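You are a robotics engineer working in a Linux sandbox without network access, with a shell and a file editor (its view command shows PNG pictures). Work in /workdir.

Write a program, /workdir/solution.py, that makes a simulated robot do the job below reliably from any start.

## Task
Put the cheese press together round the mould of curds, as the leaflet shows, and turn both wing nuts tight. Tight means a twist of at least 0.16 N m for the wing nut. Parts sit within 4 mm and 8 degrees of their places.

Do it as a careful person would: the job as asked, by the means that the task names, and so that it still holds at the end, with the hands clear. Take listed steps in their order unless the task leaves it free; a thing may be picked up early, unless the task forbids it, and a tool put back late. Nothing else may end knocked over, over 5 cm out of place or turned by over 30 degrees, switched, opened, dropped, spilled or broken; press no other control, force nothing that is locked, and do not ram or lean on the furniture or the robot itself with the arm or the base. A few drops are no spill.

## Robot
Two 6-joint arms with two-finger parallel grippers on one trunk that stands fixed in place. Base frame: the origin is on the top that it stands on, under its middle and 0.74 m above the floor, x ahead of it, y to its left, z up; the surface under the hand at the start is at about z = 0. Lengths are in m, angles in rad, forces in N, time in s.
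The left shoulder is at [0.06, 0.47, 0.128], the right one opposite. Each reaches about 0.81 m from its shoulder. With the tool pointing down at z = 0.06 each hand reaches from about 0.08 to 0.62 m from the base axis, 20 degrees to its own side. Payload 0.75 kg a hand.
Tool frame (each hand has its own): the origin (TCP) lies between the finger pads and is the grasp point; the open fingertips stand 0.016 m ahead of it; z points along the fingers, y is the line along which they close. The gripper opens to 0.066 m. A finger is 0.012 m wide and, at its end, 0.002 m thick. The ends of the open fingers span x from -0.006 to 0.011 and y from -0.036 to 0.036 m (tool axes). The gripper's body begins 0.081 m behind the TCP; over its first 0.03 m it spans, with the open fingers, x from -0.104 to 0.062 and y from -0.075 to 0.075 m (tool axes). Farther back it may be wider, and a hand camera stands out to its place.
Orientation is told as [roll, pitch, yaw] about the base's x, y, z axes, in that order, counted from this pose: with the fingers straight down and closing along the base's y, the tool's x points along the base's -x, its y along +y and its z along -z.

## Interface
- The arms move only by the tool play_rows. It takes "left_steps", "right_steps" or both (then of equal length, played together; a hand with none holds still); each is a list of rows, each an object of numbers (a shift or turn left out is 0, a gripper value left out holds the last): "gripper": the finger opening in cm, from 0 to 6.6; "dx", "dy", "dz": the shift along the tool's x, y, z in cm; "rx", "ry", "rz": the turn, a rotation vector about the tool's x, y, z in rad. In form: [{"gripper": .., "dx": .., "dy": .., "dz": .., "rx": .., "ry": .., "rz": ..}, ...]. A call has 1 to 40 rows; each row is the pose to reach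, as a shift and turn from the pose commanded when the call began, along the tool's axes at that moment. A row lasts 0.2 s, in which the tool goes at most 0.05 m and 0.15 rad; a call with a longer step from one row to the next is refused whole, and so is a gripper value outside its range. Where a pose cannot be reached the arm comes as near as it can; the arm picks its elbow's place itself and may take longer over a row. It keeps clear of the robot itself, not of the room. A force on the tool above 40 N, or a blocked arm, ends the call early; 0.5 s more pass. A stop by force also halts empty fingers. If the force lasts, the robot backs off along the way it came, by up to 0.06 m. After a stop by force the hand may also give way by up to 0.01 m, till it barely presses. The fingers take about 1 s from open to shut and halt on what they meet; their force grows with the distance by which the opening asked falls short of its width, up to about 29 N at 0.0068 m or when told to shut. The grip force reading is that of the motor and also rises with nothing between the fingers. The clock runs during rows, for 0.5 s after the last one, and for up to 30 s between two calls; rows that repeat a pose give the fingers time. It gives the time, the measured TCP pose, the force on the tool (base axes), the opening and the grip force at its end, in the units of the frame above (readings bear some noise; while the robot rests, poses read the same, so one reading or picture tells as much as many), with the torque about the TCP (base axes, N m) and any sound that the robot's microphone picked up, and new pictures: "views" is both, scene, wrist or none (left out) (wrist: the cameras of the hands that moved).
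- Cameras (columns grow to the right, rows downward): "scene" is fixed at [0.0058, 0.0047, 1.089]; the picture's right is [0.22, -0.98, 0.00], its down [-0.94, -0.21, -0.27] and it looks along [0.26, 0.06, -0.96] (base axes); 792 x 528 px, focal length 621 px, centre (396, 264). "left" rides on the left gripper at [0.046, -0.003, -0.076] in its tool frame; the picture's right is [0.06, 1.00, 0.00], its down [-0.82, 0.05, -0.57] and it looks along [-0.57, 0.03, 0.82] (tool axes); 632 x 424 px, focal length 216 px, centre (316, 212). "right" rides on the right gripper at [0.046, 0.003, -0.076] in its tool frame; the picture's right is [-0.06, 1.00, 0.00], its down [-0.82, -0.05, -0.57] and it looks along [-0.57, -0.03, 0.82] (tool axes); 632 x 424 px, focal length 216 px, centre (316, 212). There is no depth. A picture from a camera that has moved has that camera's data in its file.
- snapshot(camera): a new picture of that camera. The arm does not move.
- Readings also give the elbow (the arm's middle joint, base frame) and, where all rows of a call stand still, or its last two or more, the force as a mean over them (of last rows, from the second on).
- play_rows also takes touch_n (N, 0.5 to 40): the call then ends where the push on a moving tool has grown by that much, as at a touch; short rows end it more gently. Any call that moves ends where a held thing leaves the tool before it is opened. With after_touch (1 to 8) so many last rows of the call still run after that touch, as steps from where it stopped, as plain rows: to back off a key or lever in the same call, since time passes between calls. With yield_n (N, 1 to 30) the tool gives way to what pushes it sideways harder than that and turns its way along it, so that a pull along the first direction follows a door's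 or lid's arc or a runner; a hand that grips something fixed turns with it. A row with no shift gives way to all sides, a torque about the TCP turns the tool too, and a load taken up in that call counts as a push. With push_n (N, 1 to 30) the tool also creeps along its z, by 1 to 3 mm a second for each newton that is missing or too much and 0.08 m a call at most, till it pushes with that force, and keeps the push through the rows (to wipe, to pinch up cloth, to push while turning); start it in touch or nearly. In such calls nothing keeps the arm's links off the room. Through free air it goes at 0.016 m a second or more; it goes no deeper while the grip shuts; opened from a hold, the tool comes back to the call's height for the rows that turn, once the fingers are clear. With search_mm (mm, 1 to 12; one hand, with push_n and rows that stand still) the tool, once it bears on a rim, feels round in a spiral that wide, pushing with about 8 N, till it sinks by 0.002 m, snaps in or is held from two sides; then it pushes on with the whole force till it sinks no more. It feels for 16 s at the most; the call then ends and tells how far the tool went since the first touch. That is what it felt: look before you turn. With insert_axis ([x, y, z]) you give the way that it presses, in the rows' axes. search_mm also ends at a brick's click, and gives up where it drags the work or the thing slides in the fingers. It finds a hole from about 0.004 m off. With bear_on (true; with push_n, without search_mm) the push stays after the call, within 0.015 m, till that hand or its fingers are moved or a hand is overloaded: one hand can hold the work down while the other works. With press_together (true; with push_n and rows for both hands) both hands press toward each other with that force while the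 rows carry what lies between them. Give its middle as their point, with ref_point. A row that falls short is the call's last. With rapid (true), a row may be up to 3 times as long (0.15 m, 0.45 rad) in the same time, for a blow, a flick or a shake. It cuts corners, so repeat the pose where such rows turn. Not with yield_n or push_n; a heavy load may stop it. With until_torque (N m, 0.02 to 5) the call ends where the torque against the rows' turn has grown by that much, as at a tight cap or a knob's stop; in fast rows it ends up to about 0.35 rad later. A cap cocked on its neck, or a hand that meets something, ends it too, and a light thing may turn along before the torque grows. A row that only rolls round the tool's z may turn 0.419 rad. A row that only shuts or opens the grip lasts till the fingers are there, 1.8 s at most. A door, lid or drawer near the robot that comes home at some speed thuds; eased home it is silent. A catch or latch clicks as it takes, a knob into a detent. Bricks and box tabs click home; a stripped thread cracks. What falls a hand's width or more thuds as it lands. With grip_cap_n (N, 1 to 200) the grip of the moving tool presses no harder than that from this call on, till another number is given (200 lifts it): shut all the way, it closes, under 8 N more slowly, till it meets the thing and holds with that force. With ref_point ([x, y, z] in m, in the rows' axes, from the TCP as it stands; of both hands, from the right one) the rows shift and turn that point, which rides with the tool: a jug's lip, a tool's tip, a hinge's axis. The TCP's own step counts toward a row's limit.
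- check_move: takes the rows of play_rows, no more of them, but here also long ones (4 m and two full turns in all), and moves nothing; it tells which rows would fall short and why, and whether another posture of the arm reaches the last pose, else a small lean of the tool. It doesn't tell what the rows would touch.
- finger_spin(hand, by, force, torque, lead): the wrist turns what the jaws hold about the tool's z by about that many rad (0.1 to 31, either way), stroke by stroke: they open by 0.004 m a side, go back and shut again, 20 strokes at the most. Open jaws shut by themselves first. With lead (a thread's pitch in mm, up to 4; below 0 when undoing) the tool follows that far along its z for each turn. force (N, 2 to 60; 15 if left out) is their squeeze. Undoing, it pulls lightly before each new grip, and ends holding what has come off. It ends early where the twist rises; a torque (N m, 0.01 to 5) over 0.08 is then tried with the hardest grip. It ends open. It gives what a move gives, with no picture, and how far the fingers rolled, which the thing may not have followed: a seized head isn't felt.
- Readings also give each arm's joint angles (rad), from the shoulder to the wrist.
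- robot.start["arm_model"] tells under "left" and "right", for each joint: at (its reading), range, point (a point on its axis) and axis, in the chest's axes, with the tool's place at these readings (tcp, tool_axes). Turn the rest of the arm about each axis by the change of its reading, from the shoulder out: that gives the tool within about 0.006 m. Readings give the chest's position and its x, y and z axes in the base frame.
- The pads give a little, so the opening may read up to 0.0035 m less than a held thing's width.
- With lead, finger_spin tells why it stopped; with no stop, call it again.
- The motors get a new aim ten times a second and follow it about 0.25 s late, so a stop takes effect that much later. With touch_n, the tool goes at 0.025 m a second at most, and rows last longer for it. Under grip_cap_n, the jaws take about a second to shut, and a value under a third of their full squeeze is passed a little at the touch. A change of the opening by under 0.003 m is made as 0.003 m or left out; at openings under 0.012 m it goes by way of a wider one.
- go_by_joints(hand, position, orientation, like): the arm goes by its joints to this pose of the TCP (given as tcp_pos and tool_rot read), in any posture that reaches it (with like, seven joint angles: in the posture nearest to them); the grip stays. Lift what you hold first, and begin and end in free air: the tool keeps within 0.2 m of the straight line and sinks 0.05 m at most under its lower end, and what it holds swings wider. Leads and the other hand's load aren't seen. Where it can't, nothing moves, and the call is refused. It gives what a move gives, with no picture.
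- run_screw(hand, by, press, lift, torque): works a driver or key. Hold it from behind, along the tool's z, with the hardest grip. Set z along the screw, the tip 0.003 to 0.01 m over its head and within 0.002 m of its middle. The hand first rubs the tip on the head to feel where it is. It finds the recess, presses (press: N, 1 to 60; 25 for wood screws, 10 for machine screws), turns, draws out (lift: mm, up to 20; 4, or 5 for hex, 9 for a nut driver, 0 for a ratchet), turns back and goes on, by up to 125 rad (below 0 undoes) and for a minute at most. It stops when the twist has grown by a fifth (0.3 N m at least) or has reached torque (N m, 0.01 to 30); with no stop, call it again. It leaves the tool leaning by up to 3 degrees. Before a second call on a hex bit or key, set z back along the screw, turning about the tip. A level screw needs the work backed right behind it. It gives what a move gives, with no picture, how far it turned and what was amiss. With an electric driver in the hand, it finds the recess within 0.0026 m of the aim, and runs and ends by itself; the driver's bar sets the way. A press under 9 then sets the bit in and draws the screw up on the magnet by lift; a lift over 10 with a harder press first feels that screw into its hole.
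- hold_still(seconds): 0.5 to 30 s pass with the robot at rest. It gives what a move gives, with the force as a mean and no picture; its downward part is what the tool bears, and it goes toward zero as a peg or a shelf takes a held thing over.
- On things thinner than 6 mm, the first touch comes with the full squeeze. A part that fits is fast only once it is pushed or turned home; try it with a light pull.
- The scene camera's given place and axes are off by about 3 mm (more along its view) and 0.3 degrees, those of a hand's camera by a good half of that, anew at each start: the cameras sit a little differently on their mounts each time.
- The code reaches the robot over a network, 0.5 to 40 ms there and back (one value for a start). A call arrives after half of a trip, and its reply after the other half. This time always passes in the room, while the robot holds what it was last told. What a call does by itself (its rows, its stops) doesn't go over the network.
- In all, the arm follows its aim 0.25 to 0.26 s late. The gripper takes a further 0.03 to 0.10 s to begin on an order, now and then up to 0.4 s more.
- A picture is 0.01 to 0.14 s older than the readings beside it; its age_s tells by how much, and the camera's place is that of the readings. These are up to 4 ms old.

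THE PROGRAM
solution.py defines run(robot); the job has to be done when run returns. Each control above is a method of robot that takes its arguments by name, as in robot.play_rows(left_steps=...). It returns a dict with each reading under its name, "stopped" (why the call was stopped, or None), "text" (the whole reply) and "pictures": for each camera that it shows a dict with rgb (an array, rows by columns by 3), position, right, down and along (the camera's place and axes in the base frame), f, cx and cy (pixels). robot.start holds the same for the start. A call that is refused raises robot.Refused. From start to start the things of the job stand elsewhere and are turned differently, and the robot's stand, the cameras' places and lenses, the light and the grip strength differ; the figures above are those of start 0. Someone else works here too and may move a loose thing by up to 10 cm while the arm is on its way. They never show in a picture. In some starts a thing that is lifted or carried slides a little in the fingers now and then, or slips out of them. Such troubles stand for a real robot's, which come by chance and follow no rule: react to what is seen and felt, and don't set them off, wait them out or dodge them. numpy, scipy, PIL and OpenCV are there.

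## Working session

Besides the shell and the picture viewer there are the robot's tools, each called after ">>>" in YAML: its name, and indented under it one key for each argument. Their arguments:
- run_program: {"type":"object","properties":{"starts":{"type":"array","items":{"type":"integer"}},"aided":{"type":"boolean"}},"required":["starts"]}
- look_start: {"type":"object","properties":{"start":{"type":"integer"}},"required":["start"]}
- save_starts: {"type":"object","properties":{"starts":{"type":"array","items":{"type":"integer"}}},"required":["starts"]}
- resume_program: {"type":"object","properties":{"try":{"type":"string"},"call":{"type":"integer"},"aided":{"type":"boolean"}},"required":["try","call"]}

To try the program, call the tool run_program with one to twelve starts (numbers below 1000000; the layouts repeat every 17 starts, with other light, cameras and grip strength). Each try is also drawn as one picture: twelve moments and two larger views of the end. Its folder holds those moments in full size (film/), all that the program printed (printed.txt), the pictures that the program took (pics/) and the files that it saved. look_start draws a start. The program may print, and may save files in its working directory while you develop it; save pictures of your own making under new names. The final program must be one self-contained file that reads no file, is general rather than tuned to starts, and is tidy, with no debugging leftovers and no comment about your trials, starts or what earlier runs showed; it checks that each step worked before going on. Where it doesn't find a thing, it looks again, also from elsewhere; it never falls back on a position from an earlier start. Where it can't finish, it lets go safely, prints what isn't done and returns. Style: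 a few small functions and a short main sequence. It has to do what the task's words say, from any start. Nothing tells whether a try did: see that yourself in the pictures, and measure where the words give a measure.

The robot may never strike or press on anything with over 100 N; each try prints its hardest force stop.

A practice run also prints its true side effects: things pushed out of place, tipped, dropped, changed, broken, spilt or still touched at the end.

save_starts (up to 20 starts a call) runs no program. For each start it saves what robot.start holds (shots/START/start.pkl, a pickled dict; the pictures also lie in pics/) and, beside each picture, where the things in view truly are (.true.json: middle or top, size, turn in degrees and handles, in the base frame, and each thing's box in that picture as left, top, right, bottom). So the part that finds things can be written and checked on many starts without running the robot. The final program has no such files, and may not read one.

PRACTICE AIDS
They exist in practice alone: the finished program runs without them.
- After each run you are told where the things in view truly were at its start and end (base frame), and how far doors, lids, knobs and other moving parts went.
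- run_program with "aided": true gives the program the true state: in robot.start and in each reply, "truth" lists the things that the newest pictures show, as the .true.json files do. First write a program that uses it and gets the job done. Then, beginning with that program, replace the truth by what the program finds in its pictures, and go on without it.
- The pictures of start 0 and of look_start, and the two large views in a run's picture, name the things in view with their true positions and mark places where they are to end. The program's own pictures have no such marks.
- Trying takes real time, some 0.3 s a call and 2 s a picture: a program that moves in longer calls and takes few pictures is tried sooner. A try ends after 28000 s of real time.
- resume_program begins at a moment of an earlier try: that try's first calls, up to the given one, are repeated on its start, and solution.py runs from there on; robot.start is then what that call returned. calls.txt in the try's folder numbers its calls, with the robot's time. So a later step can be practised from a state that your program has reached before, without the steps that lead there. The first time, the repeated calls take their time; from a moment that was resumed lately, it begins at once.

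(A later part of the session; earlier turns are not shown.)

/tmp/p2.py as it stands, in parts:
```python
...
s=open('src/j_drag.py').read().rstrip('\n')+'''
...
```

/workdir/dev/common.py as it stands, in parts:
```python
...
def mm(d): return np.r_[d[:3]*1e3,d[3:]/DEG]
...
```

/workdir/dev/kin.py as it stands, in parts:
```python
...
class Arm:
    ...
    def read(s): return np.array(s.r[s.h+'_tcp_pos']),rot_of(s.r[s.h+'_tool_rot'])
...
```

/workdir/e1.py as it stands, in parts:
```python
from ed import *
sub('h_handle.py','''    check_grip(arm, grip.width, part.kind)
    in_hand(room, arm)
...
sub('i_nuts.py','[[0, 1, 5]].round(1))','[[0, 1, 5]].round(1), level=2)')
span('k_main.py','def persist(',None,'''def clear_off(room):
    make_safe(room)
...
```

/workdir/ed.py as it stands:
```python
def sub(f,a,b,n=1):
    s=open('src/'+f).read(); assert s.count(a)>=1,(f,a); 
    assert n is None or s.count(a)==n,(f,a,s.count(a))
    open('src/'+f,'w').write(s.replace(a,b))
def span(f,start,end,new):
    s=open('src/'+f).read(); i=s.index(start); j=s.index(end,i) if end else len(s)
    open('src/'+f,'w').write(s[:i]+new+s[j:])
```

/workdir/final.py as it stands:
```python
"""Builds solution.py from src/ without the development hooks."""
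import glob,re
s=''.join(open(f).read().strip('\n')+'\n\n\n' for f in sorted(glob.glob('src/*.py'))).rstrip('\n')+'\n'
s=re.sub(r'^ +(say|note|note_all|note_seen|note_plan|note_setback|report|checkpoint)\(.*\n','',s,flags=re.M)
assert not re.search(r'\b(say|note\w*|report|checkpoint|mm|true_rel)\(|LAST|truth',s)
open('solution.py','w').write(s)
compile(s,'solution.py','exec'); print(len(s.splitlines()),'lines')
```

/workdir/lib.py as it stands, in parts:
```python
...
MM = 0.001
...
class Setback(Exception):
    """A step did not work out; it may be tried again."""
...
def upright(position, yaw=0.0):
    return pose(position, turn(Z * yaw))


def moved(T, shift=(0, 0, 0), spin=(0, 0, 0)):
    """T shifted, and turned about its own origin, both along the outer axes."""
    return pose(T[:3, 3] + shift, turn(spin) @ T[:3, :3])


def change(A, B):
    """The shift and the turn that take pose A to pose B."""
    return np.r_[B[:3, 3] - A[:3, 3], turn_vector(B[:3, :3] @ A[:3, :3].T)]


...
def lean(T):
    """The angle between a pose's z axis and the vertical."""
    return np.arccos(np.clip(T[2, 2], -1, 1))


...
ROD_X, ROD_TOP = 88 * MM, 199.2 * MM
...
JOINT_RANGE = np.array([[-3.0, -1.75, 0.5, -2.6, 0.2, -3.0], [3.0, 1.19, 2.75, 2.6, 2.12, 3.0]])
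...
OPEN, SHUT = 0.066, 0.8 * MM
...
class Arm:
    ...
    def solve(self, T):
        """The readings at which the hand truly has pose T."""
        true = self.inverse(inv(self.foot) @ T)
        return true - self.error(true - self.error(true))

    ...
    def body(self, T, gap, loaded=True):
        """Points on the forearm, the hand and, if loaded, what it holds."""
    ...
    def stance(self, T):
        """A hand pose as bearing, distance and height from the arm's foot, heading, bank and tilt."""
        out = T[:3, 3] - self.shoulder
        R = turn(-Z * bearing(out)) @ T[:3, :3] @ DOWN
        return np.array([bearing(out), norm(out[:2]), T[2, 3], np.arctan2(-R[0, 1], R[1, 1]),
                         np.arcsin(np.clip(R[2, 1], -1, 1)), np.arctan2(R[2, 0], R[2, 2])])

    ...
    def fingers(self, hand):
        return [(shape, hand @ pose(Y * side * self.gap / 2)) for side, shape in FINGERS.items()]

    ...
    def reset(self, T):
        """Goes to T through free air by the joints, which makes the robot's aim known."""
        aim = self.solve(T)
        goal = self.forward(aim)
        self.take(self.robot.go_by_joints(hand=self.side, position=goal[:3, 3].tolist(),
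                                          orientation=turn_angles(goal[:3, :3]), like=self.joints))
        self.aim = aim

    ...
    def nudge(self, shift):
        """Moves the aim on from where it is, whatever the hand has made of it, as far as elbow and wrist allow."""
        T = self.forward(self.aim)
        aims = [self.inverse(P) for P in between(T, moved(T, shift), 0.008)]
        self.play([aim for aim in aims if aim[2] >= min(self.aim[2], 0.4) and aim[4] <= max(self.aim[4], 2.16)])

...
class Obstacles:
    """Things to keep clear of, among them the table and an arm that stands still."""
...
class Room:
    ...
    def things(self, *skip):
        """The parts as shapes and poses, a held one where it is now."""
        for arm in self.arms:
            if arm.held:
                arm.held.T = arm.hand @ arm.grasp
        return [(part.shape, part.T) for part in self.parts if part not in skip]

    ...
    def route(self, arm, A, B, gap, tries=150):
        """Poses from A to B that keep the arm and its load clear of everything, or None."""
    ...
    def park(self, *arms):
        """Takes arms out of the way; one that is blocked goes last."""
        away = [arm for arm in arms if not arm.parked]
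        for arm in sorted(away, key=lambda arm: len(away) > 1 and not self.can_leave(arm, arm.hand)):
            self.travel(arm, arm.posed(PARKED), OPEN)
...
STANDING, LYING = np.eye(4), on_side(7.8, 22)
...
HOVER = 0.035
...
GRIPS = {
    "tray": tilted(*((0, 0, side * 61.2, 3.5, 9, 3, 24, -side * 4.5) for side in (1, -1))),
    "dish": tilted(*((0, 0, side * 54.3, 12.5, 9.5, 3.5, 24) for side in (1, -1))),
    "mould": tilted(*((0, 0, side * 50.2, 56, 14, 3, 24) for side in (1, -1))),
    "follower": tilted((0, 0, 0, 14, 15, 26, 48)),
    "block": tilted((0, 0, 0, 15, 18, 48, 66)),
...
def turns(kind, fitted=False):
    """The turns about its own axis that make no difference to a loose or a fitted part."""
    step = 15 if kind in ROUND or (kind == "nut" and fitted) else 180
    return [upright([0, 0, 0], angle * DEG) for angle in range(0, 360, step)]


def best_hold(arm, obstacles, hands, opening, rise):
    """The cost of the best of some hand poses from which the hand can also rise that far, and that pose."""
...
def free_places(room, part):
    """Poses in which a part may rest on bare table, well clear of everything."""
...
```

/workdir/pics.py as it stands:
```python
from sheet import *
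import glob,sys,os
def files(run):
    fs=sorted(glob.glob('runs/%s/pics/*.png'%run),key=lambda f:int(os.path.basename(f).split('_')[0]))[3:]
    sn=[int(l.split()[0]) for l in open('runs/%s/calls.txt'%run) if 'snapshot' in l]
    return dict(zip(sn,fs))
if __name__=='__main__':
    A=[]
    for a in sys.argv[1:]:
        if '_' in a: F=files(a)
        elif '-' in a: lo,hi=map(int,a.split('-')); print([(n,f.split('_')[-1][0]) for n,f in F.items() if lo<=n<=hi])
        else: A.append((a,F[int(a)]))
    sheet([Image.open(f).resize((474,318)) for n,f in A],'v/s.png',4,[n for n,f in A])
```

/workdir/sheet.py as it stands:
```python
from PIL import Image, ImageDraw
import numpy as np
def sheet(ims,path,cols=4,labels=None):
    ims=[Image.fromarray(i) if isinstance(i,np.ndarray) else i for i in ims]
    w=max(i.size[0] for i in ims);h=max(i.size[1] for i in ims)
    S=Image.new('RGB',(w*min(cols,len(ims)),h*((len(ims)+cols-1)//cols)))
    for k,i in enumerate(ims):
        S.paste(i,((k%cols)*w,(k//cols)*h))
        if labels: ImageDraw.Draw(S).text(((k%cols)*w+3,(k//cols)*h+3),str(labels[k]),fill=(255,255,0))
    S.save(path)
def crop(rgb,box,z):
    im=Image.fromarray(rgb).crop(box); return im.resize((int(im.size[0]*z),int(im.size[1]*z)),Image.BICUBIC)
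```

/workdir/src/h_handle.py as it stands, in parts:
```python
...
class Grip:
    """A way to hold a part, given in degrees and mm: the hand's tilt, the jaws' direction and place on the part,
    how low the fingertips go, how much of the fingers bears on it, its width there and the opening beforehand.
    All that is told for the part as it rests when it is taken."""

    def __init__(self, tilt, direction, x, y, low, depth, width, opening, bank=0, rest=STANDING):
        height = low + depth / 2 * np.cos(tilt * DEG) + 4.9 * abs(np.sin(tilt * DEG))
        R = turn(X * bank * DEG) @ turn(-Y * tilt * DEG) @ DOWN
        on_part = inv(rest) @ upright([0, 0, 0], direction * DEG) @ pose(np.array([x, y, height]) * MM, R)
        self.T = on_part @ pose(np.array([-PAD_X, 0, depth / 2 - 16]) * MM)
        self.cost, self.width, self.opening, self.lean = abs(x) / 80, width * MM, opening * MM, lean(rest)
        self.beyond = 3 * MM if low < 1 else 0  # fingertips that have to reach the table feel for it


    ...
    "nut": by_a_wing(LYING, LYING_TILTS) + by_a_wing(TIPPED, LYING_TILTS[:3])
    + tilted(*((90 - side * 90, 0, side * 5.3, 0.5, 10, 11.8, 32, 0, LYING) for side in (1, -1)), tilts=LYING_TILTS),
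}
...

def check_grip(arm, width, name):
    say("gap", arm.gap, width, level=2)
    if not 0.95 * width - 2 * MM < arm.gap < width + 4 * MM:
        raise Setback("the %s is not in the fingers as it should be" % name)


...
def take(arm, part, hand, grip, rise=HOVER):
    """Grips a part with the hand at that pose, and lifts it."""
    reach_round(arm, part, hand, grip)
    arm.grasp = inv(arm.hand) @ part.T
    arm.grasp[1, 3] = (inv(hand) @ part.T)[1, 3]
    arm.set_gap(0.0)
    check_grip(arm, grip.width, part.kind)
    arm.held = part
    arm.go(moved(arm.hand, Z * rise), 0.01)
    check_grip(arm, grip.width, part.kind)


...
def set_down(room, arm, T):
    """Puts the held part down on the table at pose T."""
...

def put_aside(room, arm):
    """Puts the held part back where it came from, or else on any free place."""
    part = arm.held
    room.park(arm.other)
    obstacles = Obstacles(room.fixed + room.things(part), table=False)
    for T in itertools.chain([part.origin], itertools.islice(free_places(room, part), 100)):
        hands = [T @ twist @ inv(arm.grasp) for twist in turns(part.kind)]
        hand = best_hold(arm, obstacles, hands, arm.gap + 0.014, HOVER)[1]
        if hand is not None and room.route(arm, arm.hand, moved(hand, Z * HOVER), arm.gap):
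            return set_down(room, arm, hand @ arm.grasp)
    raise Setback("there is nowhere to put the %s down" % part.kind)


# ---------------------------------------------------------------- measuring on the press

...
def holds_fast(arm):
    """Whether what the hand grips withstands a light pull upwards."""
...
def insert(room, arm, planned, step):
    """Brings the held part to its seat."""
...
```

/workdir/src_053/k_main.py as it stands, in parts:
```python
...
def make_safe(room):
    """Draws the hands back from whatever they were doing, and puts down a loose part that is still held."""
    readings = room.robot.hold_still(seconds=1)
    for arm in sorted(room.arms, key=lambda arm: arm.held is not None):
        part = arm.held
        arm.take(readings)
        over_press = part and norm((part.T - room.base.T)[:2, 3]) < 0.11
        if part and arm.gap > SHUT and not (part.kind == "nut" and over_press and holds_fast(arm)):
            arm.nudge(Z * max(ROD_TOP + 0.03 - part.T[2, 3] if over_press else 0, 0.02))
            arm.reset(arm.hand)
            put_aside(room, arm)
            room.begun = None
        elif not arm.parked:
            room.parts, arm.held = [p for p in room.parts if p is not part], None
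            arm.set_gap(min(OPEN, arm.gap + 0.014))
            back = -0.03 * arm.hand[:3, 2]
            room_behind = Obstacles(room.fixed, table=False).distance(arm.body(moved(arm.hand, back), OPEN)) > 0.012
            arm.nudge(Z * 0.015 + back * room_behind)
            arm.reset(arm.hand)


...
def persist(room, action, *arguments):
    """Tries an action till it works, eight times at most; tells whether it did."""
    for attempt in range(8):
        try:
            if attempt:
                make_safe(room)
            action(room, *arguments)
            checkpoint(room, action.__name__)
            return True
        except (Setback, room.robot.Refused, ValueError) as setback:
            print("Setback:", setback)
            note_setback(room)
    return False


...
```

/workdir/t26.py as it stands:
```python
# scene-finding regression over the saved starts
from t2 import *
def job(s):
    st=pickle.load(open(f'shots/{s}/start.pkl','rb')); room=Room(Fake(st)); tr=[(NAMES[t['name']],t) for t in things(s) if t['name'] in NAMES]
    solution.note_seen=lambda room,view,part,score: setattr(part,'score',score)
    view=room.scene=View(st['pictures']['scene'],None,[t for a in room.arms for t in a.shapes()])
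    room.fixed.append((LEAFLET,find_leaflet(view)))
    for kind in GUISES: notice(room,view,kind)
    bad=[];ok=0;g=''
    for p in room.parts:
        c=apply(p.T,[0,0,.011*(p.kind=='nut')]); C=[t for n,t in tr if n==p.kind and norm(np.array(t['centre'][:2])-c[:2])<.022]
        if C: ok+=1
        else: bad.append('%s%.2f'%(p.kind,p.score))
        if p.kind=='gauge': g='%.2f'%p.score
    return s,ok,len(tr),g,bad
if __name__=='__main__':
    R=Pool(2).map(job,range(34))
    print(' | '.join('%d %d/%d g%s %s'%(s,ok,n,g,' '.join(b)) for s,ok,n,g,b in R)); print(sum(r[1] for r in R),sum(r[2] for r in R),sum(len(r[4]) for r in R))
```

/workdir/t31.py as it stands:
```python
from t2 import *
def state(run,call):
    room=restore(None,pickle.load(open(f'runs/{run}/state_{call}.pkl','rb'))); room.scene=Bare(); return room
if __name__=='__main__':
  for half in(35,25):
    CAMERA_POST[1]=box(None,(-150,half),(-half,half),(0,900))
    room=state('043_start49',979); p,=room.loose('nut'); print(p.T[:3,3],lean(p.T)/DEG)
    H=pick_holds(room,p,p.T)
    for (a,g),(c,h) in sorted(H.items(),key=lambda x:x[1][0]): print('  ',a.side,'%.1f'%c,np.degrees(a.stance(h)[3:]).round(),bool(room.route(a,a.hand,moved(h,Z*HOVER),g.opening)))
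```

View /workdir/v/s.png

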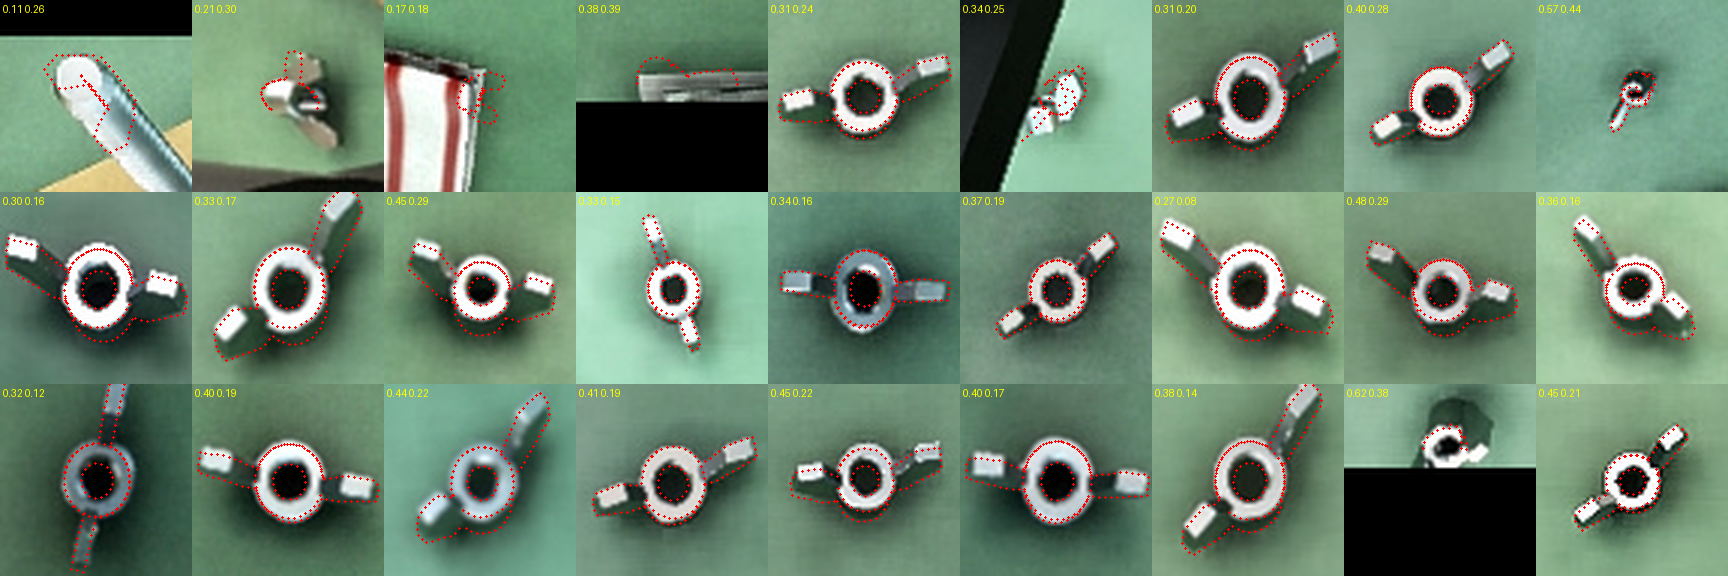

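```bash
cd /workdir && for f in runs/0{38,43,45,47,51,52}*/all.txt; do s=$(echo $f | sed 's/.*start//; s/\/.*//'); if [ $((s%17)) = 8 ]; then echo $f; grep -E "## nut|SETBACK|0\.0118|0\.0103" $f | cut -c1-150; fi; done
```

```text
runs/038_start8/all.txt
SETBACK call 633 log 89: the spring does not lie as it did
SETBACK call 733 log 102: the fingers do not get round the collar
## nut left cost 9.8 pick [-87.  -0.  50.] put [ 66. -27. -40.] RELAY
.gap 0.0094 0.0103
.gap 0.0094 0.0103
## nut right cost 2.9 pick [-12.   0.   0.] put [-6.  0.  0.] 
## nut right cost 10.1 pick [-68.  -0. -42.] put [-61. -27.  48.] RELAY
SETBACK call 1021 log 139: the fingers do not get round the nut
## nut right cost 10.2 pick [111.  -0.  50.] put [-71.  27. -40.] RELAY
.gap 0.0094 0.0103
.gap 0.0094 0.0103
## nut right cost 2.6 pick [20.  0.  0.] put [1. 0. 0.] 
SETBACK call 1103 log 147: the fingers do not get round the nut
## nut right cost 5.1 pick [20.  0.  0.] put [1. 0. 0.] 
runs/043_start42/all.txt
SETBACK call 276 log 51: the right arm was stopped in row 4 (right hand): the held thing left the tool; the commanded pose is now the measured one
## nut left cost 9.5 pick [-88.  -0.  50.] put [ 92. -27. -40.] RELAY
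.gap 0.0094 0.0103
.gap 0.0094 0.0103
## nut right cost 2.7 pick [28.  0.  0.] put [-4.  0.  0.] 
## nut right cost 11.5 pick [111.  -0.  50.] put [-53.  27. -40.] RELAY
SETBACK call 970 log 127: the right arm was at the end of its reach
## nut right cost 12.0 pick [-67.  -0. -42.] put [-80. -27.  48.] RELAY
SETBACK call 981 log 129: the right arm was at the end of its reach
## nut right cost 13.9 pick [112.  -0.  50.] put [-59.  27. -40.] RELAY
SETBACK call 992 log 131: the right arm was at the end of its reach
## nut right cost 14.5 pick [-68.  -0. -42.] put [-35. -27.  48.] RELAY
SETBACK call 1003 log 133: the right arm was at the end of its reach
## nut right cost 16.6 pick [111.  -0.  50.] put [-43.  27. -40.] RELAY
SETBACK call 1014 log 135: the right arm was at the end of its reach
## nut right cost 17.1 pick [-68.  -0. -42.] put [-55. -27.  48.] RELAY
SETBACK call 1025 log 137: the right arm was at the end of its reach
## nut right cost 19.0 pick [112.  -0.  50.] put [-77.  27. -40.] RELAY
SETBACK call 1036 log 139: the right arm was at the end of its reach
## nut right cost 19.5 pick [-67.  -0. -42.] put [-29. -27.  48.] RELAY
SETBACK call 1047 log 141: the right arm was at the end of its reach
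runs/045_start25/all.txt
SETBACK call 188 log 33: there is no room to slide the press
SETBACK call 190 log 33: there is no room to slide the press
SETBACK call 192 log 33: there is no room to slide the press
SETBACK call 194 log 33: there is no room to slide the press
SETBACK call 196 log 33: there is no room to slide the press
runs/045_start42/all.txt
## nut left cost 10.5 pick [-31.  -0.  50.] put [170.  27. -40.] RELAY
.gap 0.0094 0.0103
.gap 0.0094 0.0103
## nut right cost 2.7 pick [-83.   0.   0.] put [-8.  0.  0.] 
SETBACK call 397 log 40: the nut is not in the fingers as it should be
SETBACK call 400 log 40: there is nowhere to put the nut down
SETBACK call 403 log 40: there is nowhere to put the nut down
SETBACK call 406 log 40: there is nowhere to put the nut down
SETBACK call 409 log 40: there is nowhere to put the nut down
runs/047_start42/all.txt
## nut right cost 16.7 pick [-12.   0. -35.] put [-61.   0. -35.] RELAY
width 0.011800000000000001
.gap 0.0115 0.011800000000000001
.gap 0.0094 0.011800000000000001
## nut left cost 15.8 pick [32.  0. -0.] put [-118.    0.   -0.] RELAY
width 0.011800000000000001
.gap 0.0113 0.011800000000000001
.gap 0.0113 0.011800000000000001
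## nut left cost 15.6 pick [61.  0.  0.] put [72.  0.  0.] RELAY
width 0.011800000000000001
.gap 0.0125 0.011800000000000001
.gap 0.0125 0.011800000000000001
## nut left cost 16.0 pick [-103.    0.   -0.] put [ 6.  0. -0.] RELAY
width 0.011800000000000001
.gap 0.0118 0.011800000000000001
.gap 0.0118 0.011800000000000001
gap 0.0118
runs/047_start8/all.txt
## nut right cost 17.0 pick [-13.   0. -35.] put [-18.   0. -35.] RELAY
width 0.011800000000000001
.gap 0.0125 0.011800000000000001
.gap 0.0122 0.011800000000000001
## nut right cost 15.5 pick [-20.   0.   0.] put [-1.  0.  0.] RELAY
width 0.011800000000000001
.gap 0.0112 0.011800000000000001
.gap 0.0112 0.011800000000000001
## nut right cost 15.1 pick [-2.  0.  0.] put [-38.   0.   0.] RELAY
width 0.011800000000000001
.gap 0.0112 0.011800000000000001
.gap 0.0112 0.011800000000000001
## nut right cost 15.3 pick [-35.   0.   0.] put [28.  0.  0.] RELAY
width 0.011800000000000001
.gap 0.0112 0.011800000000000001
.gap 0.0112 0.011800000000000001
runs/051_start59/all.txt
SETBACK call 355 log 60: TEST DROP of the block
SETBACK call 380 log 70: it does not show which way up the block lies
SETBACK call 399 log 76: the block does not lie as it did
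SETBACK call 416 log 81: the block does not lie as it did
SETBACK call 434 log 86: the block does not lie as it did
SETBACK call 457 log 93: the block does not lie as it did
SETBACK call 540 log 109: TEST DROP of the block
SETBACK call 716 log 128: TEST DROP of the gauge
SETBACK call 740 log 135: no way is found to bring the gauge to its place
SETBACK call 747 log 138: no way is found to bring the gauge to its place
SETBACK call 758 log 143: no way is found to bring the gauge to its place
SETBACK call 765 log 146: no way is found to bring the gauge to its place
SETBACK call 778 log 149: no way is found to bring the gauge to its place
runs/052_start59/all.txt
SETBACK call 389 log 62: TEST DROP of the block
SETBACK call 625 log 91: TEST DROP of the gauge
```

```bash
cd /workdir && ls runs/045_start42/*.pkl; cat > t49.py <<'E'
from t31 import *
for call in (397,400,403,409):
    room=state('045_start42',call); arm=[a for a in room.arms if a.held][0]; part=arm.held; room.things()
    q=arm.solve(arm.hand); print(call,arm.stance(arm.hand),np.minimum(q-JOINT_RANGE[0],JOINT_RANGE[1]-q),arm.other.parked)
    obstacles = Obstacles(room.fixed + room.things(part), table=False); n=0
    for T in itertools.islice(free_places(room, part), 20):
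        hand = best_hold(arm, obstacles, [T @ twist @ inv(arm.grasp) for twist in turns(part.kind)], arm.gap + 0.014, HOVER)[1]
        if hand is not None: print('   ',T[:3,3],lean(T),bool(room.route(arm, arm.hand, moved(hand, Z * HOVER), arm.gap)))
E
python t49.py
```

```text
runs/045_start42/log.pkl
runs/045_start42/state_176.pkl
runs/045_start42/state_397.pkl
runs/045_start42/state_400.pkl
runs/045_start42/state_403.pkl
runs/045_start42/state_406.pkl
runs/045_start42/state_409.pkl
runs/045_start42/state_55.pkl
runs/045_start42/state_93.pkl
397 [ 1.16  0.4   0.22 -2.51  0.07  0.03] [1.77 1.06 0.92 2.47 0.59 0.48] True
400 [ 1.17  0.4   0.24 -2.52  0.05  0.03] [1.77 1.04 0.85 2.49 0.52 0.49] True
403 [ 1.18  0.4   0.24 -2.52  0.01  0.07] [1.76 1.01 0.81 2.49 0.44 0.49] True
409 [ 1.19  0.39  0.25 -2.52 -0.05  0.13] [1.76 0.96 0.71 2.51 0.31 0.5 ] True
```

```bash
cd /workdir && python - <<'E'
import sys; sys.path.insert(0,'/workdir')
from ed import *
span('h_handle.py','def put_aside(room, arm):','# ---------------------------------------------------------------- measuring','''def put_aside(room, arm):
    """Puts the held part back where it came from, or else on any free place; it may have slid up between the fingers."""
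    part, slid_up = arm.held, 7 * MM * Z
    room.park(arm.other)
    obstacles = Obstacles(room.fixed + room.things(part), table=False)
    for T in itertools.chain([part.origin], itertools.islice(free_places(room, part), 100)):
        hands = [moved(T @ twist @ inv(arm.grasp), slid_up) for twist in turns(part.kind)]
        hand = best_hold(arm, obstacles, hands, arm.gap + 0.014, HOVER)[1]
        if hand is not None and room.route(arm, arm.hand, moved(hand, Z * HOVER - slid_up), arm.gap):
            return set_down(room, arm, moved(hand, -slid_up) @ arm.grasp)
    raise Setback("there is nowhere to put the %s down" % part.kind)


''')
span('k_main.py','''        part = arm.held
        over_press''','''            arm.reset(arm.hand)
            put_aside''','''        arm.take(readings)
        room.things()
        part = arm.held
        over_press = part and norm((part.T - room.base.T)[:2, 3]) < 0.11
        on_rod = over_press and part.kind == "nut" and part.T[2, 3] < ROD_TOP + 0.01
        if part and arm.gap > SHUT and not (on_rod and holds_fast(arm)):
            arm.nudge(Z * np.clip(ROD_TOP + 0.03 - part.T[2, 3], MM, ROD_TOP if over_press else 0.02))
''')
E
sed -n '/^def make_safe/,/^def clear_off/p' src/k_main.py; grep -n "ROD_TOP" src/*.py | head -3; cat > solution.py <<'E'
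def run(robot):
    print(robot.start['text'][:1200])
    robot.snapshot(camera='right'); robot.snapshot(camera='scene')
E
```

```text
def make_safe(room):
    """Draws the hands back from whatever they were doing, and puts down a loose part that is still held."""
    readings = room.robot.hold_still(seconds=1)
    for arm in sorted(room.arms, key=lambda arm: arm.held is not None):
        part = arm.held
        arm.take(readings)
        over_press = part and norm((part.T - room.base.T)[:2, 3]) < 0.11
        if part and arm.gap > SHUT and not (part.kind == "nut" and over_press and holds_fast(arm)):
            arm.nudge(Z * max(ROD_TOP + 0.03 - part.T[2, 3] if over_press else 0, 0.02))
            arm.reset(arm.hand)
            put_aside(room, arm)
            room.begun = None
        elif not arm.parked:
            room.parts, arm.held = [p for p in room.parts if p is not part], None
            arm.set_gap(min(OPEN, arm.gap + 0.014))
            back = -0.03 * arm.hand[:3, 2]
            room_behind = Obstacles(room.fixed, table=False).distance(arm.body(moved(arm.hand, back), OPEN)) > 0.012
            arm.nudge(Z * 0.015 + back * room_behind)
            arm.reset(arm.hand)


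def clear_off(room):
src/b_shapes.py:78:ROD_X, ROD_TOP = 88 * MM, 199.2 * MM
src/k_main.py:93:            arm.nudge(Z * max(ROD_TOP + 0.03 - part.T[2, 3] if over_press else 0, 0.02))Traceback (most recent call last):
  File "<stdin>", line 17, in <module>
  File "/workdir/ed.py", line 6, in span
    s=open('src/'+f).read(); i=s.index(start); j=s.index(end,i) if end else len(s)
                               ~~~~~~~^^^^^^^
ValueError: substring not found
```

>>> resume_program:
  try: "053_start76"
  call: 975
  aided: true

```text
start 76: the program ran to its end; ended at 2149 s after 2 calls; force stops 0; side effects: cp nut1 is still touched; picture: runs/054_start76/film.png
truly, at the start (base frame, m): cheese press base middle [0.326, -0.056, 0.1], turned 171.0 degrees; drip tray middle [0.449, 0.13, 0.007], turned -104.0 degrees; draining dish middle [0.282, 0.133, 0.011], turned -72.0 degrees; curd mould middle [0.281, -0.317, 0.035], turned -81.0 degrees; wooden follower middle [0.427, -0.238, 0.015], turned 2.0 degrees; pusher block middle [0.08, -0.286, 0.017], turned 102.0 degrees; pressure bar middle [0.162, -0.075, 0.01], turned -91.0 degrees; pressure gauge middle [0.355, 0.275, 0.036], turned -90.0 degrees; press spring middle [0.089, 0.231, 0.015], turned -39.0 degrees; brass collar middle [0.1, 0.275, 0.004], turned -11.0 degrees; press spring middle [0.372, -0.468, 0.015], turned 125.0 degrees; brass collar middle [0.083, -0.04, 0.004], turned -153.0 degrees; wing nut middle [0.174, 0.113, 0.008], turned 139.0 degrees; wing nut middle [0.186, -0.42, 0.008], turned 12.0 degrees; leaflet middle [0.644, -0.071, 0.133], turned -89.0 degrees
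truly, at the end (base frame, m): cheese press base middle [0.315, -0.087, 0.1], turned 154.0 degrees; drip tray middle [0.315, -0.086, 0.037], turned -116.0 degrees; draining dish middle [0.316, -0.088, 0.044], turned -13.0 degrees; curd mould middle [0.316, -0.087, 0.073], turned -169.0 degrees; wooden follower middle [0.317, -0.086, 0.101], turned -22.0 degrees; pusher block middle [0.316, -0.087, 0.115], turned 46.0 degrees; pressure bar middle [0.316, -0.087, 0.142], turned 154.0 degrees; pressure gauge middle [0.316, -0.087, 0.166], turned 154.0 degrees; press spring middle [0.237, -0.049, 0.167], turned 57.0 degrees; brass collar middle [0.237, -0.048, 0.186], turned 114.0 degrees; press spring middle [0.395, -0.124, 0.167], turned -111.0 degrees; brass collar middle [0.395, -0.124, 0.186], turned 141.0 degrees; wing nut middle [0.236, -0.048, 0.209], turned 109.0 degrees; wing nut middle [0.185, -0.418, 0.008], turned 22.0 degrees; dairy towel middle [0.63, -0.47, 0.008], turned -82.0 degrees
clock: 2148.6
left_tcp_pos: [0.2861, 0.4705, 0.2765]
left_tool_rot: [0.016, -0.021, -0.005]
left_ft_force: [5.8, -0.8, 4.8]
left_mean force: [5.35, -0.07, 4.16]
left_torque: [-0.04, 0.12, -0.14]
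left_finger_gap: 0.0661
left_gripper_force: 0.1
left_joint angles: [0.012, -0.438, 0.0, 1.838, -0.016, 1.723, 0.003]
left_elbow: [-0.0141, 0.4709, 0.4249]
right_tcp_pos: [0.1938, -0.4162, 0.0102]
right_tool_rot: [-0.006, 0.572, 0.295]
right_ft_force: [7.5, 1.1, 9.6]
right_mean force: [6.53, 1.59, 10.0]
right_torque: [0.12, 0.08, -0.01]
right_finger_gap: 0.0185
right_gripper_force: 25.9
right_joint angles: [0.349, 0.068, 0.0, 2.461, 0.026, 1.187, 0.037]
right_elbow: [0.135, -0.4429, 0.423]
right joints allow a turn about the tool's z of: [2.967, -2.967]
chest position: [0.0001, -0.0001, 0.1281]
chest axes: [[1.0, 0.0, 0.0001], [0.0, 1.0, -0.0001], [-0.0001, 0.0001, 1.0]]
```

```bash
cd /workdir && ls runs/054_start76/pics/*.png | tail -5 && python - <<'E'
from pics import *
F=files('053_start76'); fs=sorted(glob.glob('runs/054_start76/pics/*_right.png'),key=lambda f:int(os.path.basename(f).split('_')[0]))
def crop(f,x,y,r): return Image.open(f).crop((x-r,y-r,x+r,y+r)).resize((420,420),Image.LANCZOS)
sheet([crop(f,312,185,70) for f in (F[957],F[959],fs[-1],F[1003])],'v/s.png',4,['957','959','closed','1003'])
E
```

```text
runs/054_start76/pics/1039_right.png
runs/054_start76/pics/1040_scene.png
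```

View /workdir/v/s.png

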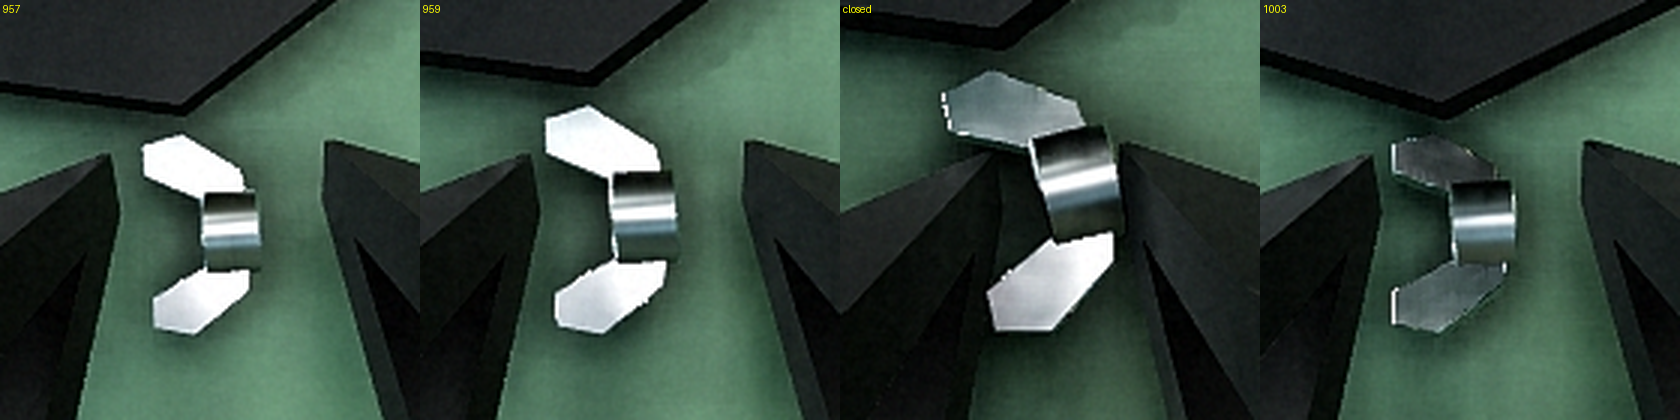

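```bash
cd /workdir && python - <<'E'
import sys; sys.path.insert(0,'/workdir')
from ed import *
span('k_main.py','''        part = arm.held
        arm.take(readings)''','''            arm.reset(arm.hand)
            put_aside''','''        arm.take(readings)
        room.things()
        part = arm.held
        over_press = part and norm((part.T - room.base.T)[:2, 3]) < 0.11
        on_rod = over_press and part.kind == "nut" and part.T[2, 3] < ROD_TOP + 0.01
        if part and arm.gap > SHUT and not (on_rod and holds_fast(arm)):
            arm.nudge(Z * np.clip(ROD_TOP + 0.03 - part.T[2, 3], MM, ROD_TOP if over_press else 0.02))
''')
E
cat > solution.py <<'E'
def run(robot):
    for rows in ([dict(dz=-.84*k,dx=-.54*k) for k in range(1,5)],[dict(dz=-2*k,dx=-2.5*k) for k in range(1,4)],[dict(ry=-.11*k) for k in range(1,6)],[dict(rz=.11*k) for k in range(1,12)],[dict(dy=3*k) for k in (1,2,2,1,0)]):
        r=robot.play_rows(right_steps=rows); print(r['right_finger_gap'],r['right_tcp_pos'],r['stopped'])
E
```

```text
(no output)
```

>>> resume_program:
  try: "053_start76"
  call: 975
  aided: true

```text
start 76: the program ran to its end; ended at 2157 s after 5 calls; force stops 0; side effects: cp nut1 is still touched; picture: runs/055_start76/film.png
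truly, at the start (base frame, m): cheese press base middle [0.326, -0.056, 0.1], turned 171.0 degrees; drip tray middle [0.449, 0.13, 0.007], turned -104.0 degrees; draining dish middle [0.282, 0.133, 0.011], turned -72.0 degrees; curd mould middle [0.281, -0.317, 0.035], turned -81.0 degrees; wooden follower middle [0.427, -0.238, 0.015], turned 2.0 degrees; pusher block middle [0.08, -0.286, 0.017], turned 102.0 degrees; pressure bar middle [0.162, -0.075, 0.01], turned -91.0 degrees; pressure gauge middle [0.355, 0.275, 0.036], turned -90.0 degrees; press spring middle [0.089, 0.231, 0.015], turned -39.0 degrees; brass collar middle [0.1, 0.275, 0.004], turned -11.0 degrees; press spring middle [0.372, -0.468, 0.015], turned 125.0 degrees; brass collar middle [0.083, -0.04, 0.004], turned -153.0 degrees; wing nut middle [0.174, 0.113, 0.008], turned 139.0 degrees; wing nut middle [0.186, -0.42, 0.008], turned 12.0 degrees; leaflet middle [0.644, -0.071, 0.133], turned -89.0 degrees
truly, at the end (base frame, m): cheese press base middle [0.315, -0.087, 0.1], turned 154.0 degrees; drip tray middle [0.315, -0.086, 0.037], turned -116.0 degrees; draining dish middle [0.316, -0.088, 0.044], turned -13.0 degrees; curd mould middle [0.316, -0.087, 0.073], turned -169.0 degrees; wooden follower middle [0.317, -0.086, 0.101], turned -22.0 degrees; pusher block middle [0.316, -0.087, 0.115], turned 46.0 degrees; pressure bar middle [0.316, -0.087, 0.142], turned 154.0 degrees; pressure gauge middle [0.316, -0.087, 0.166], turned 154.0 degrees; press spring middle [0.237, -0.049, 0.167], turned 57.0 degrees; brass collar middle [0.237, -0.048, 0.186], turned 114.0 degrees; press spring middle [0.395, -0.124, 0.167], turned -111.0 degrees; brass collar middle [0.395, -0.124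, 0.186], turned 141.0 degrees; wing nut middle [0.236, -0.048, 0.209], turned 109.0 degrees; wing nut middle [0.309, -0.378, 0.02], turned -24.0 degrees; dairy towel middle [0.63, -0.47, 0.008], turned -82.0 degrees; leaflet middle [0.644, -0.071, 0.133], turned -89.0 degrees
0.0175 [0.2192, -0.4081, 0.0236] None
0.0157 [0.3103, -0.3777, 0.0306] None
0.0154 [0.3151, -0.3787, 0.0298] None
0.0154 [0.3136, -0.3792, 0.0293] None
0.0154 [0.3182, -0.3782, 0.0308] None
```

```bash
cd /workdir && python - <<'E'
import sys; sys.path.insert(0,'/workdir')
from ed import *
sub('h_handle.py','''    All that is told for the part as it rests when it is taken."""

    def __init__(self, tilt, direction, x, y, low, depth, width, opening, bank=0, rest=STANDING):''','''    All that is told for the part as it rests when it is taken.  It still holds with the jaws wider by spare."""

    def __init__(self, tilt, direction, x, y, low, depth, width, opening, bank=0, rest=STANDING, spare=4):''')
sub('h_handle.py','''        self.cost, self.width, self.opening, self.lean = abs(x) / 80, width * MM, opening * MM, lean(rest)
''','''        self.cost, self.lean = abs(x) / 80, lean(rest)
        self.width, self.spare, self.opening = width * MM, spare * MM, opening * MM
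''')
sub('h_handle.py','11.8, 32, 0, LYING) for side','11.8, 32, 0, LYING, 9) for side')
sub('h_handle.py','def check_grip(arm, width, name):','def check_grip(arm, width, name, spare=4 * MM):')
sub('h_handle.py','arm.gap < width + 4 * MM:','arm.gap < width + spare:')
s=open('src/h_handle.py').read()
assert s.count('    check_grip(arm, grip.width, part.kind)')==2
open('src/h_handle.py','w').write(s.replace('    check_grip(arm, grip.width, part.kind)','    check_grip(arm, grip.width, part.kind, grip.spare)'))
sub('k_main.py','''eight times at most; tells whether it did."""
    for attempt in range(8):''','''ten times at most; tells whether it did."""
    for attempt in range(10):''')
E
./build.sh dev/common.py dev/e12.py; python t49.py | head; grep -h -E "^\.? +z .* gap" runs/0[45]*/all.txt | awk '{for(i=1;i<=NF;i++) if($i=="gap") print $(i+1)}' | sort -n | uniq -c | head -8; python t26.py | tail -2
```

```text
397 [ 1.16  0.4   0.22 -2.51  0.07  0.03] [1.77 1.06 0.92 2.47 0.59 0.48] True
400 [ 1.17  0.4   0.24 -2.52  0.05  0.03] [1.77 1.04 0.85 2.49 0.52 0.49] True
403 [ 1.18  0.4   0.24 -2.52  0.01  0.07] [1.76 1.01 0.81 2.49 0.44 0.49] True
409 [ 1.19  0.39  0.25 -2.52 -0.05  0.13] [1.76 0.96 0.71 2.51 0.31 0.5 ] True
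      1 13.4
      1 14.0
      1 14.3
      1 14.6
      3 14.8
      1 14.9
     37 15.0
    102 15.1
0 11/14 g0.38  | 1 9/14 g  | 2 14/14 g0.37  | 3 12/14 g0.41  | 4 12/14 g0.15  | 5 12/14 g0.51  | 6 12/13 g0.36  | 7 9/14 g nut0.19 | 8 13/14 g0.41 tray0.10 | 9 12/14 g0.39  | 10 10/14 g  | 11 12/14 g0.39  | 12 13/13 g0.49  | 13 13/14 g0.50  | 14 10/14 g0.52 bar0.16 nut0.23 | 15 11/13 g tray0.12 | 16 10/14 g0.30 nut0.19 | 17 7/14 g  | 18 10/14 g nut0.34 | 19 12/14 g0.45  | 20 14/14 g0.53  | 21 12/14 g0.15  | 22 9/14 g  | 23 7/14 g  | 24 9/14 g  | 25 8/14 g0.29 nut0.23 | 26 11/14 g0.14 nut0.14 | 27 12/14 g0.52  | 28 13/14 g0.65  | 29 13/14 g0.42  | 30 12/14 g0.57  | 31 11/14 g0.28 tray0.12 | 32 10/13 g  | 33 9/14 g0.65 tray0.13
374 472 11
```

```bash
cd /workdir && cat > t49.py <<'E'
from t31 import *
solution.set_down=lambda room,arm,T: print('   down',T[:3,3],lean(T))
for call in (397,409):
    room=state('045_start42',call); arm=[a for a in room.arms if a.held][0]; part=arm.held; room.things(); part.origin=upright([.3,-.3,0])
    print(mm(change(GRIPS['nut'][0].T,inv(arm.grasp))),arm.body(inv(arm.grasp),.03,False)[:-15,2].min())
    try: put_aside(room,arm)
    except Setback as e: print(e)
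E
python t49.py
```

```text
[   2.55   -0.42   -2.98    0.03    5.97 -175.09] -0.0004701164680692635
   down [0.26 0.02 0.  ] 1.4901161193847656e-08
[   2.55   -0.42   -2.98    0.03    5.97 -175.09] -0.0004701164680692635
   down [0.26 0.02 0.  ] 1.4901161193847656e-08
```

```bash
cd /workdir && python final.py && wc -l solution.py && awk 'length>130' solution.py | wc -l && python -m pyflakes solution.py 2>&1 | head; python -c "import ast;ast.parse(open('solution.py').read())"; diff <(cat clean_053.py) solution.py | head -300
```

```text
2131 lines
2131 solution.py
0
python3.13: No module named pyflakes
991c991,992
< TIPPED = pose(R=turn(X * 29 * DEG)) @ LYING
---
> TIPPED = pose(R=turn(X * 29 * DEG)) @ LYING  # a lying nut may tip onto both of its wings, or roll onto one
> ROLLED = [LYING @ upright(0, roll * DEG) for roll in (-17, 17)]
1002c1003
<     "nut": [Guise("steel", 10, [LYING, STANDING])],
---
>     "nut": [Guise("steel", 10, [LYING, STANDING]), Guise("steel", 10, [TIPPED, *ROLLED])],
1051a1053,1055
>     x, y, across, down = cv2.boundingRect(mask)
>     corner = np.maximum([y - 2 * width, x - 2 * width], 0)
>     mask = mask[corner[0]:y + down + 2 * width, corner[1]:x + across + 2 * width]
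1053c1057
<     inside, around = (np.argwhere(area)[::1 + area.sum() // 700] for area in (mask > 0, far > near))
---
>     inside, around = (corner + np.argwhere(area)[::1 + area.sum() // 700] for area in (mask > 0, far > near))
1100c1104
<         part = score > least and apart and missing(room, kind) and Part(kind, T)
---
>         part = score > least and apart and missing(room, kind) and Part(kind, wings_level(kind, T))
1153,1154c1157,1159
< def near_poses(part):
<     """The poses that are easily taken for a loose part's, each with a roll about its axis.
---
> def wings_level(kind, T):
>     """Pose T; a lying nut counts as level, which is how the fingers roll it."""
>     return T @ upright(0, -np.arctan2(*T[2, :2])) if kind == "nut" and lean(T) > 45 * DEG else T
1156,1158c1161,1164
<     A lying nut may have tipped onto both of its wings, or rolled onto one.
<     """
<     poses = [(part.T, 0)]
---
> 
> def near_poses(part):
>     """The poses that are easily taken for a loose part's."""
>     poses = [part.T]
1161c1167
<         poses = [(spot @ LYING, roll * DEG) for roll in (0, -15, 15)] + [(spot @ TIPPED, 0)]
---
>         poses = [spot @ rest for rest in (LYING, TIPPED, *ROLLED)]
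1163c1169
<     return [(moved(T, spin=Z * yaw * DEG), roll) for T, roll in poses for yaw in yaws]
---
>     return [moved(T, spin=Z * yaw * DEG) for T in poses for yaw in yaws]
1172,1174c1178,1179
<     fits = [(locate(view, part.shape, T @ upright(0, roll), ON_TABLE, reach, others), T, roll)
<             for T, roll in near_poses(part) for reach in (20, 0)]
<     fit, T, roll = max(fits, key=lambda found: found[0].support - 0.24 * abs(lean(found[1]) - lean(part.T)))
---
>     fits = [(locate(view, part.shape, T, ON_TABLE, reach, others), T) for T in near_poses(part) for reach in (20, 0)]
>     fit, T = max(fits, key=lambda found: found[0].support - 0.24 * abs(lean(found[1]) - lean(part.T)))
1177c1182
<         part.T = slid(T, part.adopted(fit.T @ upright(0, -roll)))
---
>         part.T = wings_level(part.kind, slid(T, part.adopted(fit.T)))
1304c1309
<     All that is told for the part as it rests when it is taken."""
---
>     All that is told for the part as it rests when it is taken.  It still holds with the jaws wider by spare."""
1306c1311
<     def __init__(self, tilt, direction, x, y, low, depth, width, opening, bank=0, rest=STANDING):
---
>     def __init__(self, tilt, direction, x, y, low, depth, width, opening, bank=0, rest=STANDING, spare=4):
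1311c1316,1317
<         self.cost, self.width, self.opening, self.lean = abs(x) / 80, width * MM, opening * MM, lean(rest)
---
>         self.cost, self.lean = abs(x) / 80, lean(rest)
>         self.width, self.spare, self.opening = width * MM, spare * MM, opening * MM
1356c1362
<     + tilted(*((90 - side * 90, 0, side * 5.3, 0.5, 10, 11.8, 32, 0, LYING) for side in (1, -1)), tilts=LYING_TILTS),
---
>     + tilted(*((90 - side * 90, 0, side * 5.3, 0.5, 10, 11.8, 32, 0, LYING, 9) for side in (1, -1)), tilts=LYING_TILTS),
1411c1417
<     rests = [rest for guise in GUISES[part.kind] if not guise.stand for rest in guise.rests]
---
>     rests = [rest for guise in GUISES[part.kind] if not guise.stand for rest in guise.rests][:2]
1470,1471c1476,1477
< def check_grip(arm, width, name):
<     if not max(width - 0.005, SHUT) < arm.gap < width + 0.004:
---
> def check_grip(arm, width, name, spare=4 * MM):
>     if not 0.95 * width - 2 * MM < arm.gap < width + spare:
1492c1498
<     check_grip(arm, grip.width, part.kind)
---
>     check_grip(arm, grip.width, part.kind, grip.spare)
1495c1501
<     check_grip(arm, grip.width, part.kind)
---
>     check_grip(arm, grip.width, part.kind, grip.spare)
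1529,1530c1535,1536
<     """Puts the held part back where it came from, or else on any free place."""
<     part = arm.held
---
>     """Puts the held part back where it came from, or else on any free place; it may have slid up between the fingers."""
>     part, slid_up = arm.held, 7 * MM * Z
1534c1540
<         hands = [T @ twist @ inv(arm.grasp) for twist in turns(part.kind)]
---
>         hands = [moved(T @ twist @ inv(arm.grasp), slid_up) for twist in turns(part.kind)]
1536,1537c1542,1543
<         if hand is not None and room.route(arm, arm.hand, moved(hand, Z * HOVER), arm.gap):
<             return set_down(room, arm, hand @ arm.grasp)
---
>         if hand is not None and room.route(arm, arm.hand, moved(hand, Z * HOVER - slid_up), arm.gap):
>             return set_down(room, arm, moved(hand, -slid_up) @ arm.grasp)
2076d2081
<         part = arm.held
2077a2083,2084
>         room.things()
>         part = arm.held
2079,2080c2086,2088
<         if part and arm.gap > SHUT and not (part.kind == "nut" and over_press and holds_fast(arm)):
<             arm.nudge(Z * max(ROD_TOP + 0.03 - part.T[2, 3] if over_press else 0, 0.02))
---
>         on_rod = over_press and part.kind == "nut" and part.T[2, 3] < ROD_TOP + 0.01
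>         if part and arm.gap > SHUT and not (on_rod and holds_fast(arm)):
>             arm.nudge(Z * np.clip(ROD_TOP + 0.03 - part.T[2, 3], MM, ROD_TOP if over_press else 0.02))
2099,2100c2107,2108
<     """Tries an action till it works, eight times at most; tells whether it did."""
<     for attempt in range(8):
---
>     """Tries an action till it works, ten times at most; tells whether it did."""
>     for attempt in range(10):
```

```bash
cd /workdir && cp solution.py clean_056.py && python - <<'E'
import ast,re
src=open('solution.py').read()
t=ast.parse(src)
names=[]
for n in t.body:
    if isinstance(n,(ast.FunctionDef,ast.ClassDef)): names.append(n.name)
    if isinstance(n,ast.ClassDef):
        names+= [m.name for m in n.body if isinstance(m,ast.FunctionDef) and not m.name.startswith('__')]
    if isinstance(n,ast.Assign):
        for x in n.targets:
            names+=[y.id for y in ast.walk(x) if isinstance(y,ast.Name)]
    if isinstance(n,(ast.Import,ast.ImportFrom)):
        names+=[(a.asname or a.name) for a in n.names]
for n in sorted(set(names)):
    if len(re.findall(r'\b'+re.escape(n)+r'\b',src))<2: print('unused',n)
print(re.findall(r'open\(|truth|pickle|imwrite|np\.load|np\.save',src))
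E
grep -n "print(" solution.py
```

```text
[]
2115:            print("Setback:", setback)
2131:    print("Not done: " + ", ".join(job[0] for job in left) if left else "The press is put together and both wing nuts are tight.")
```

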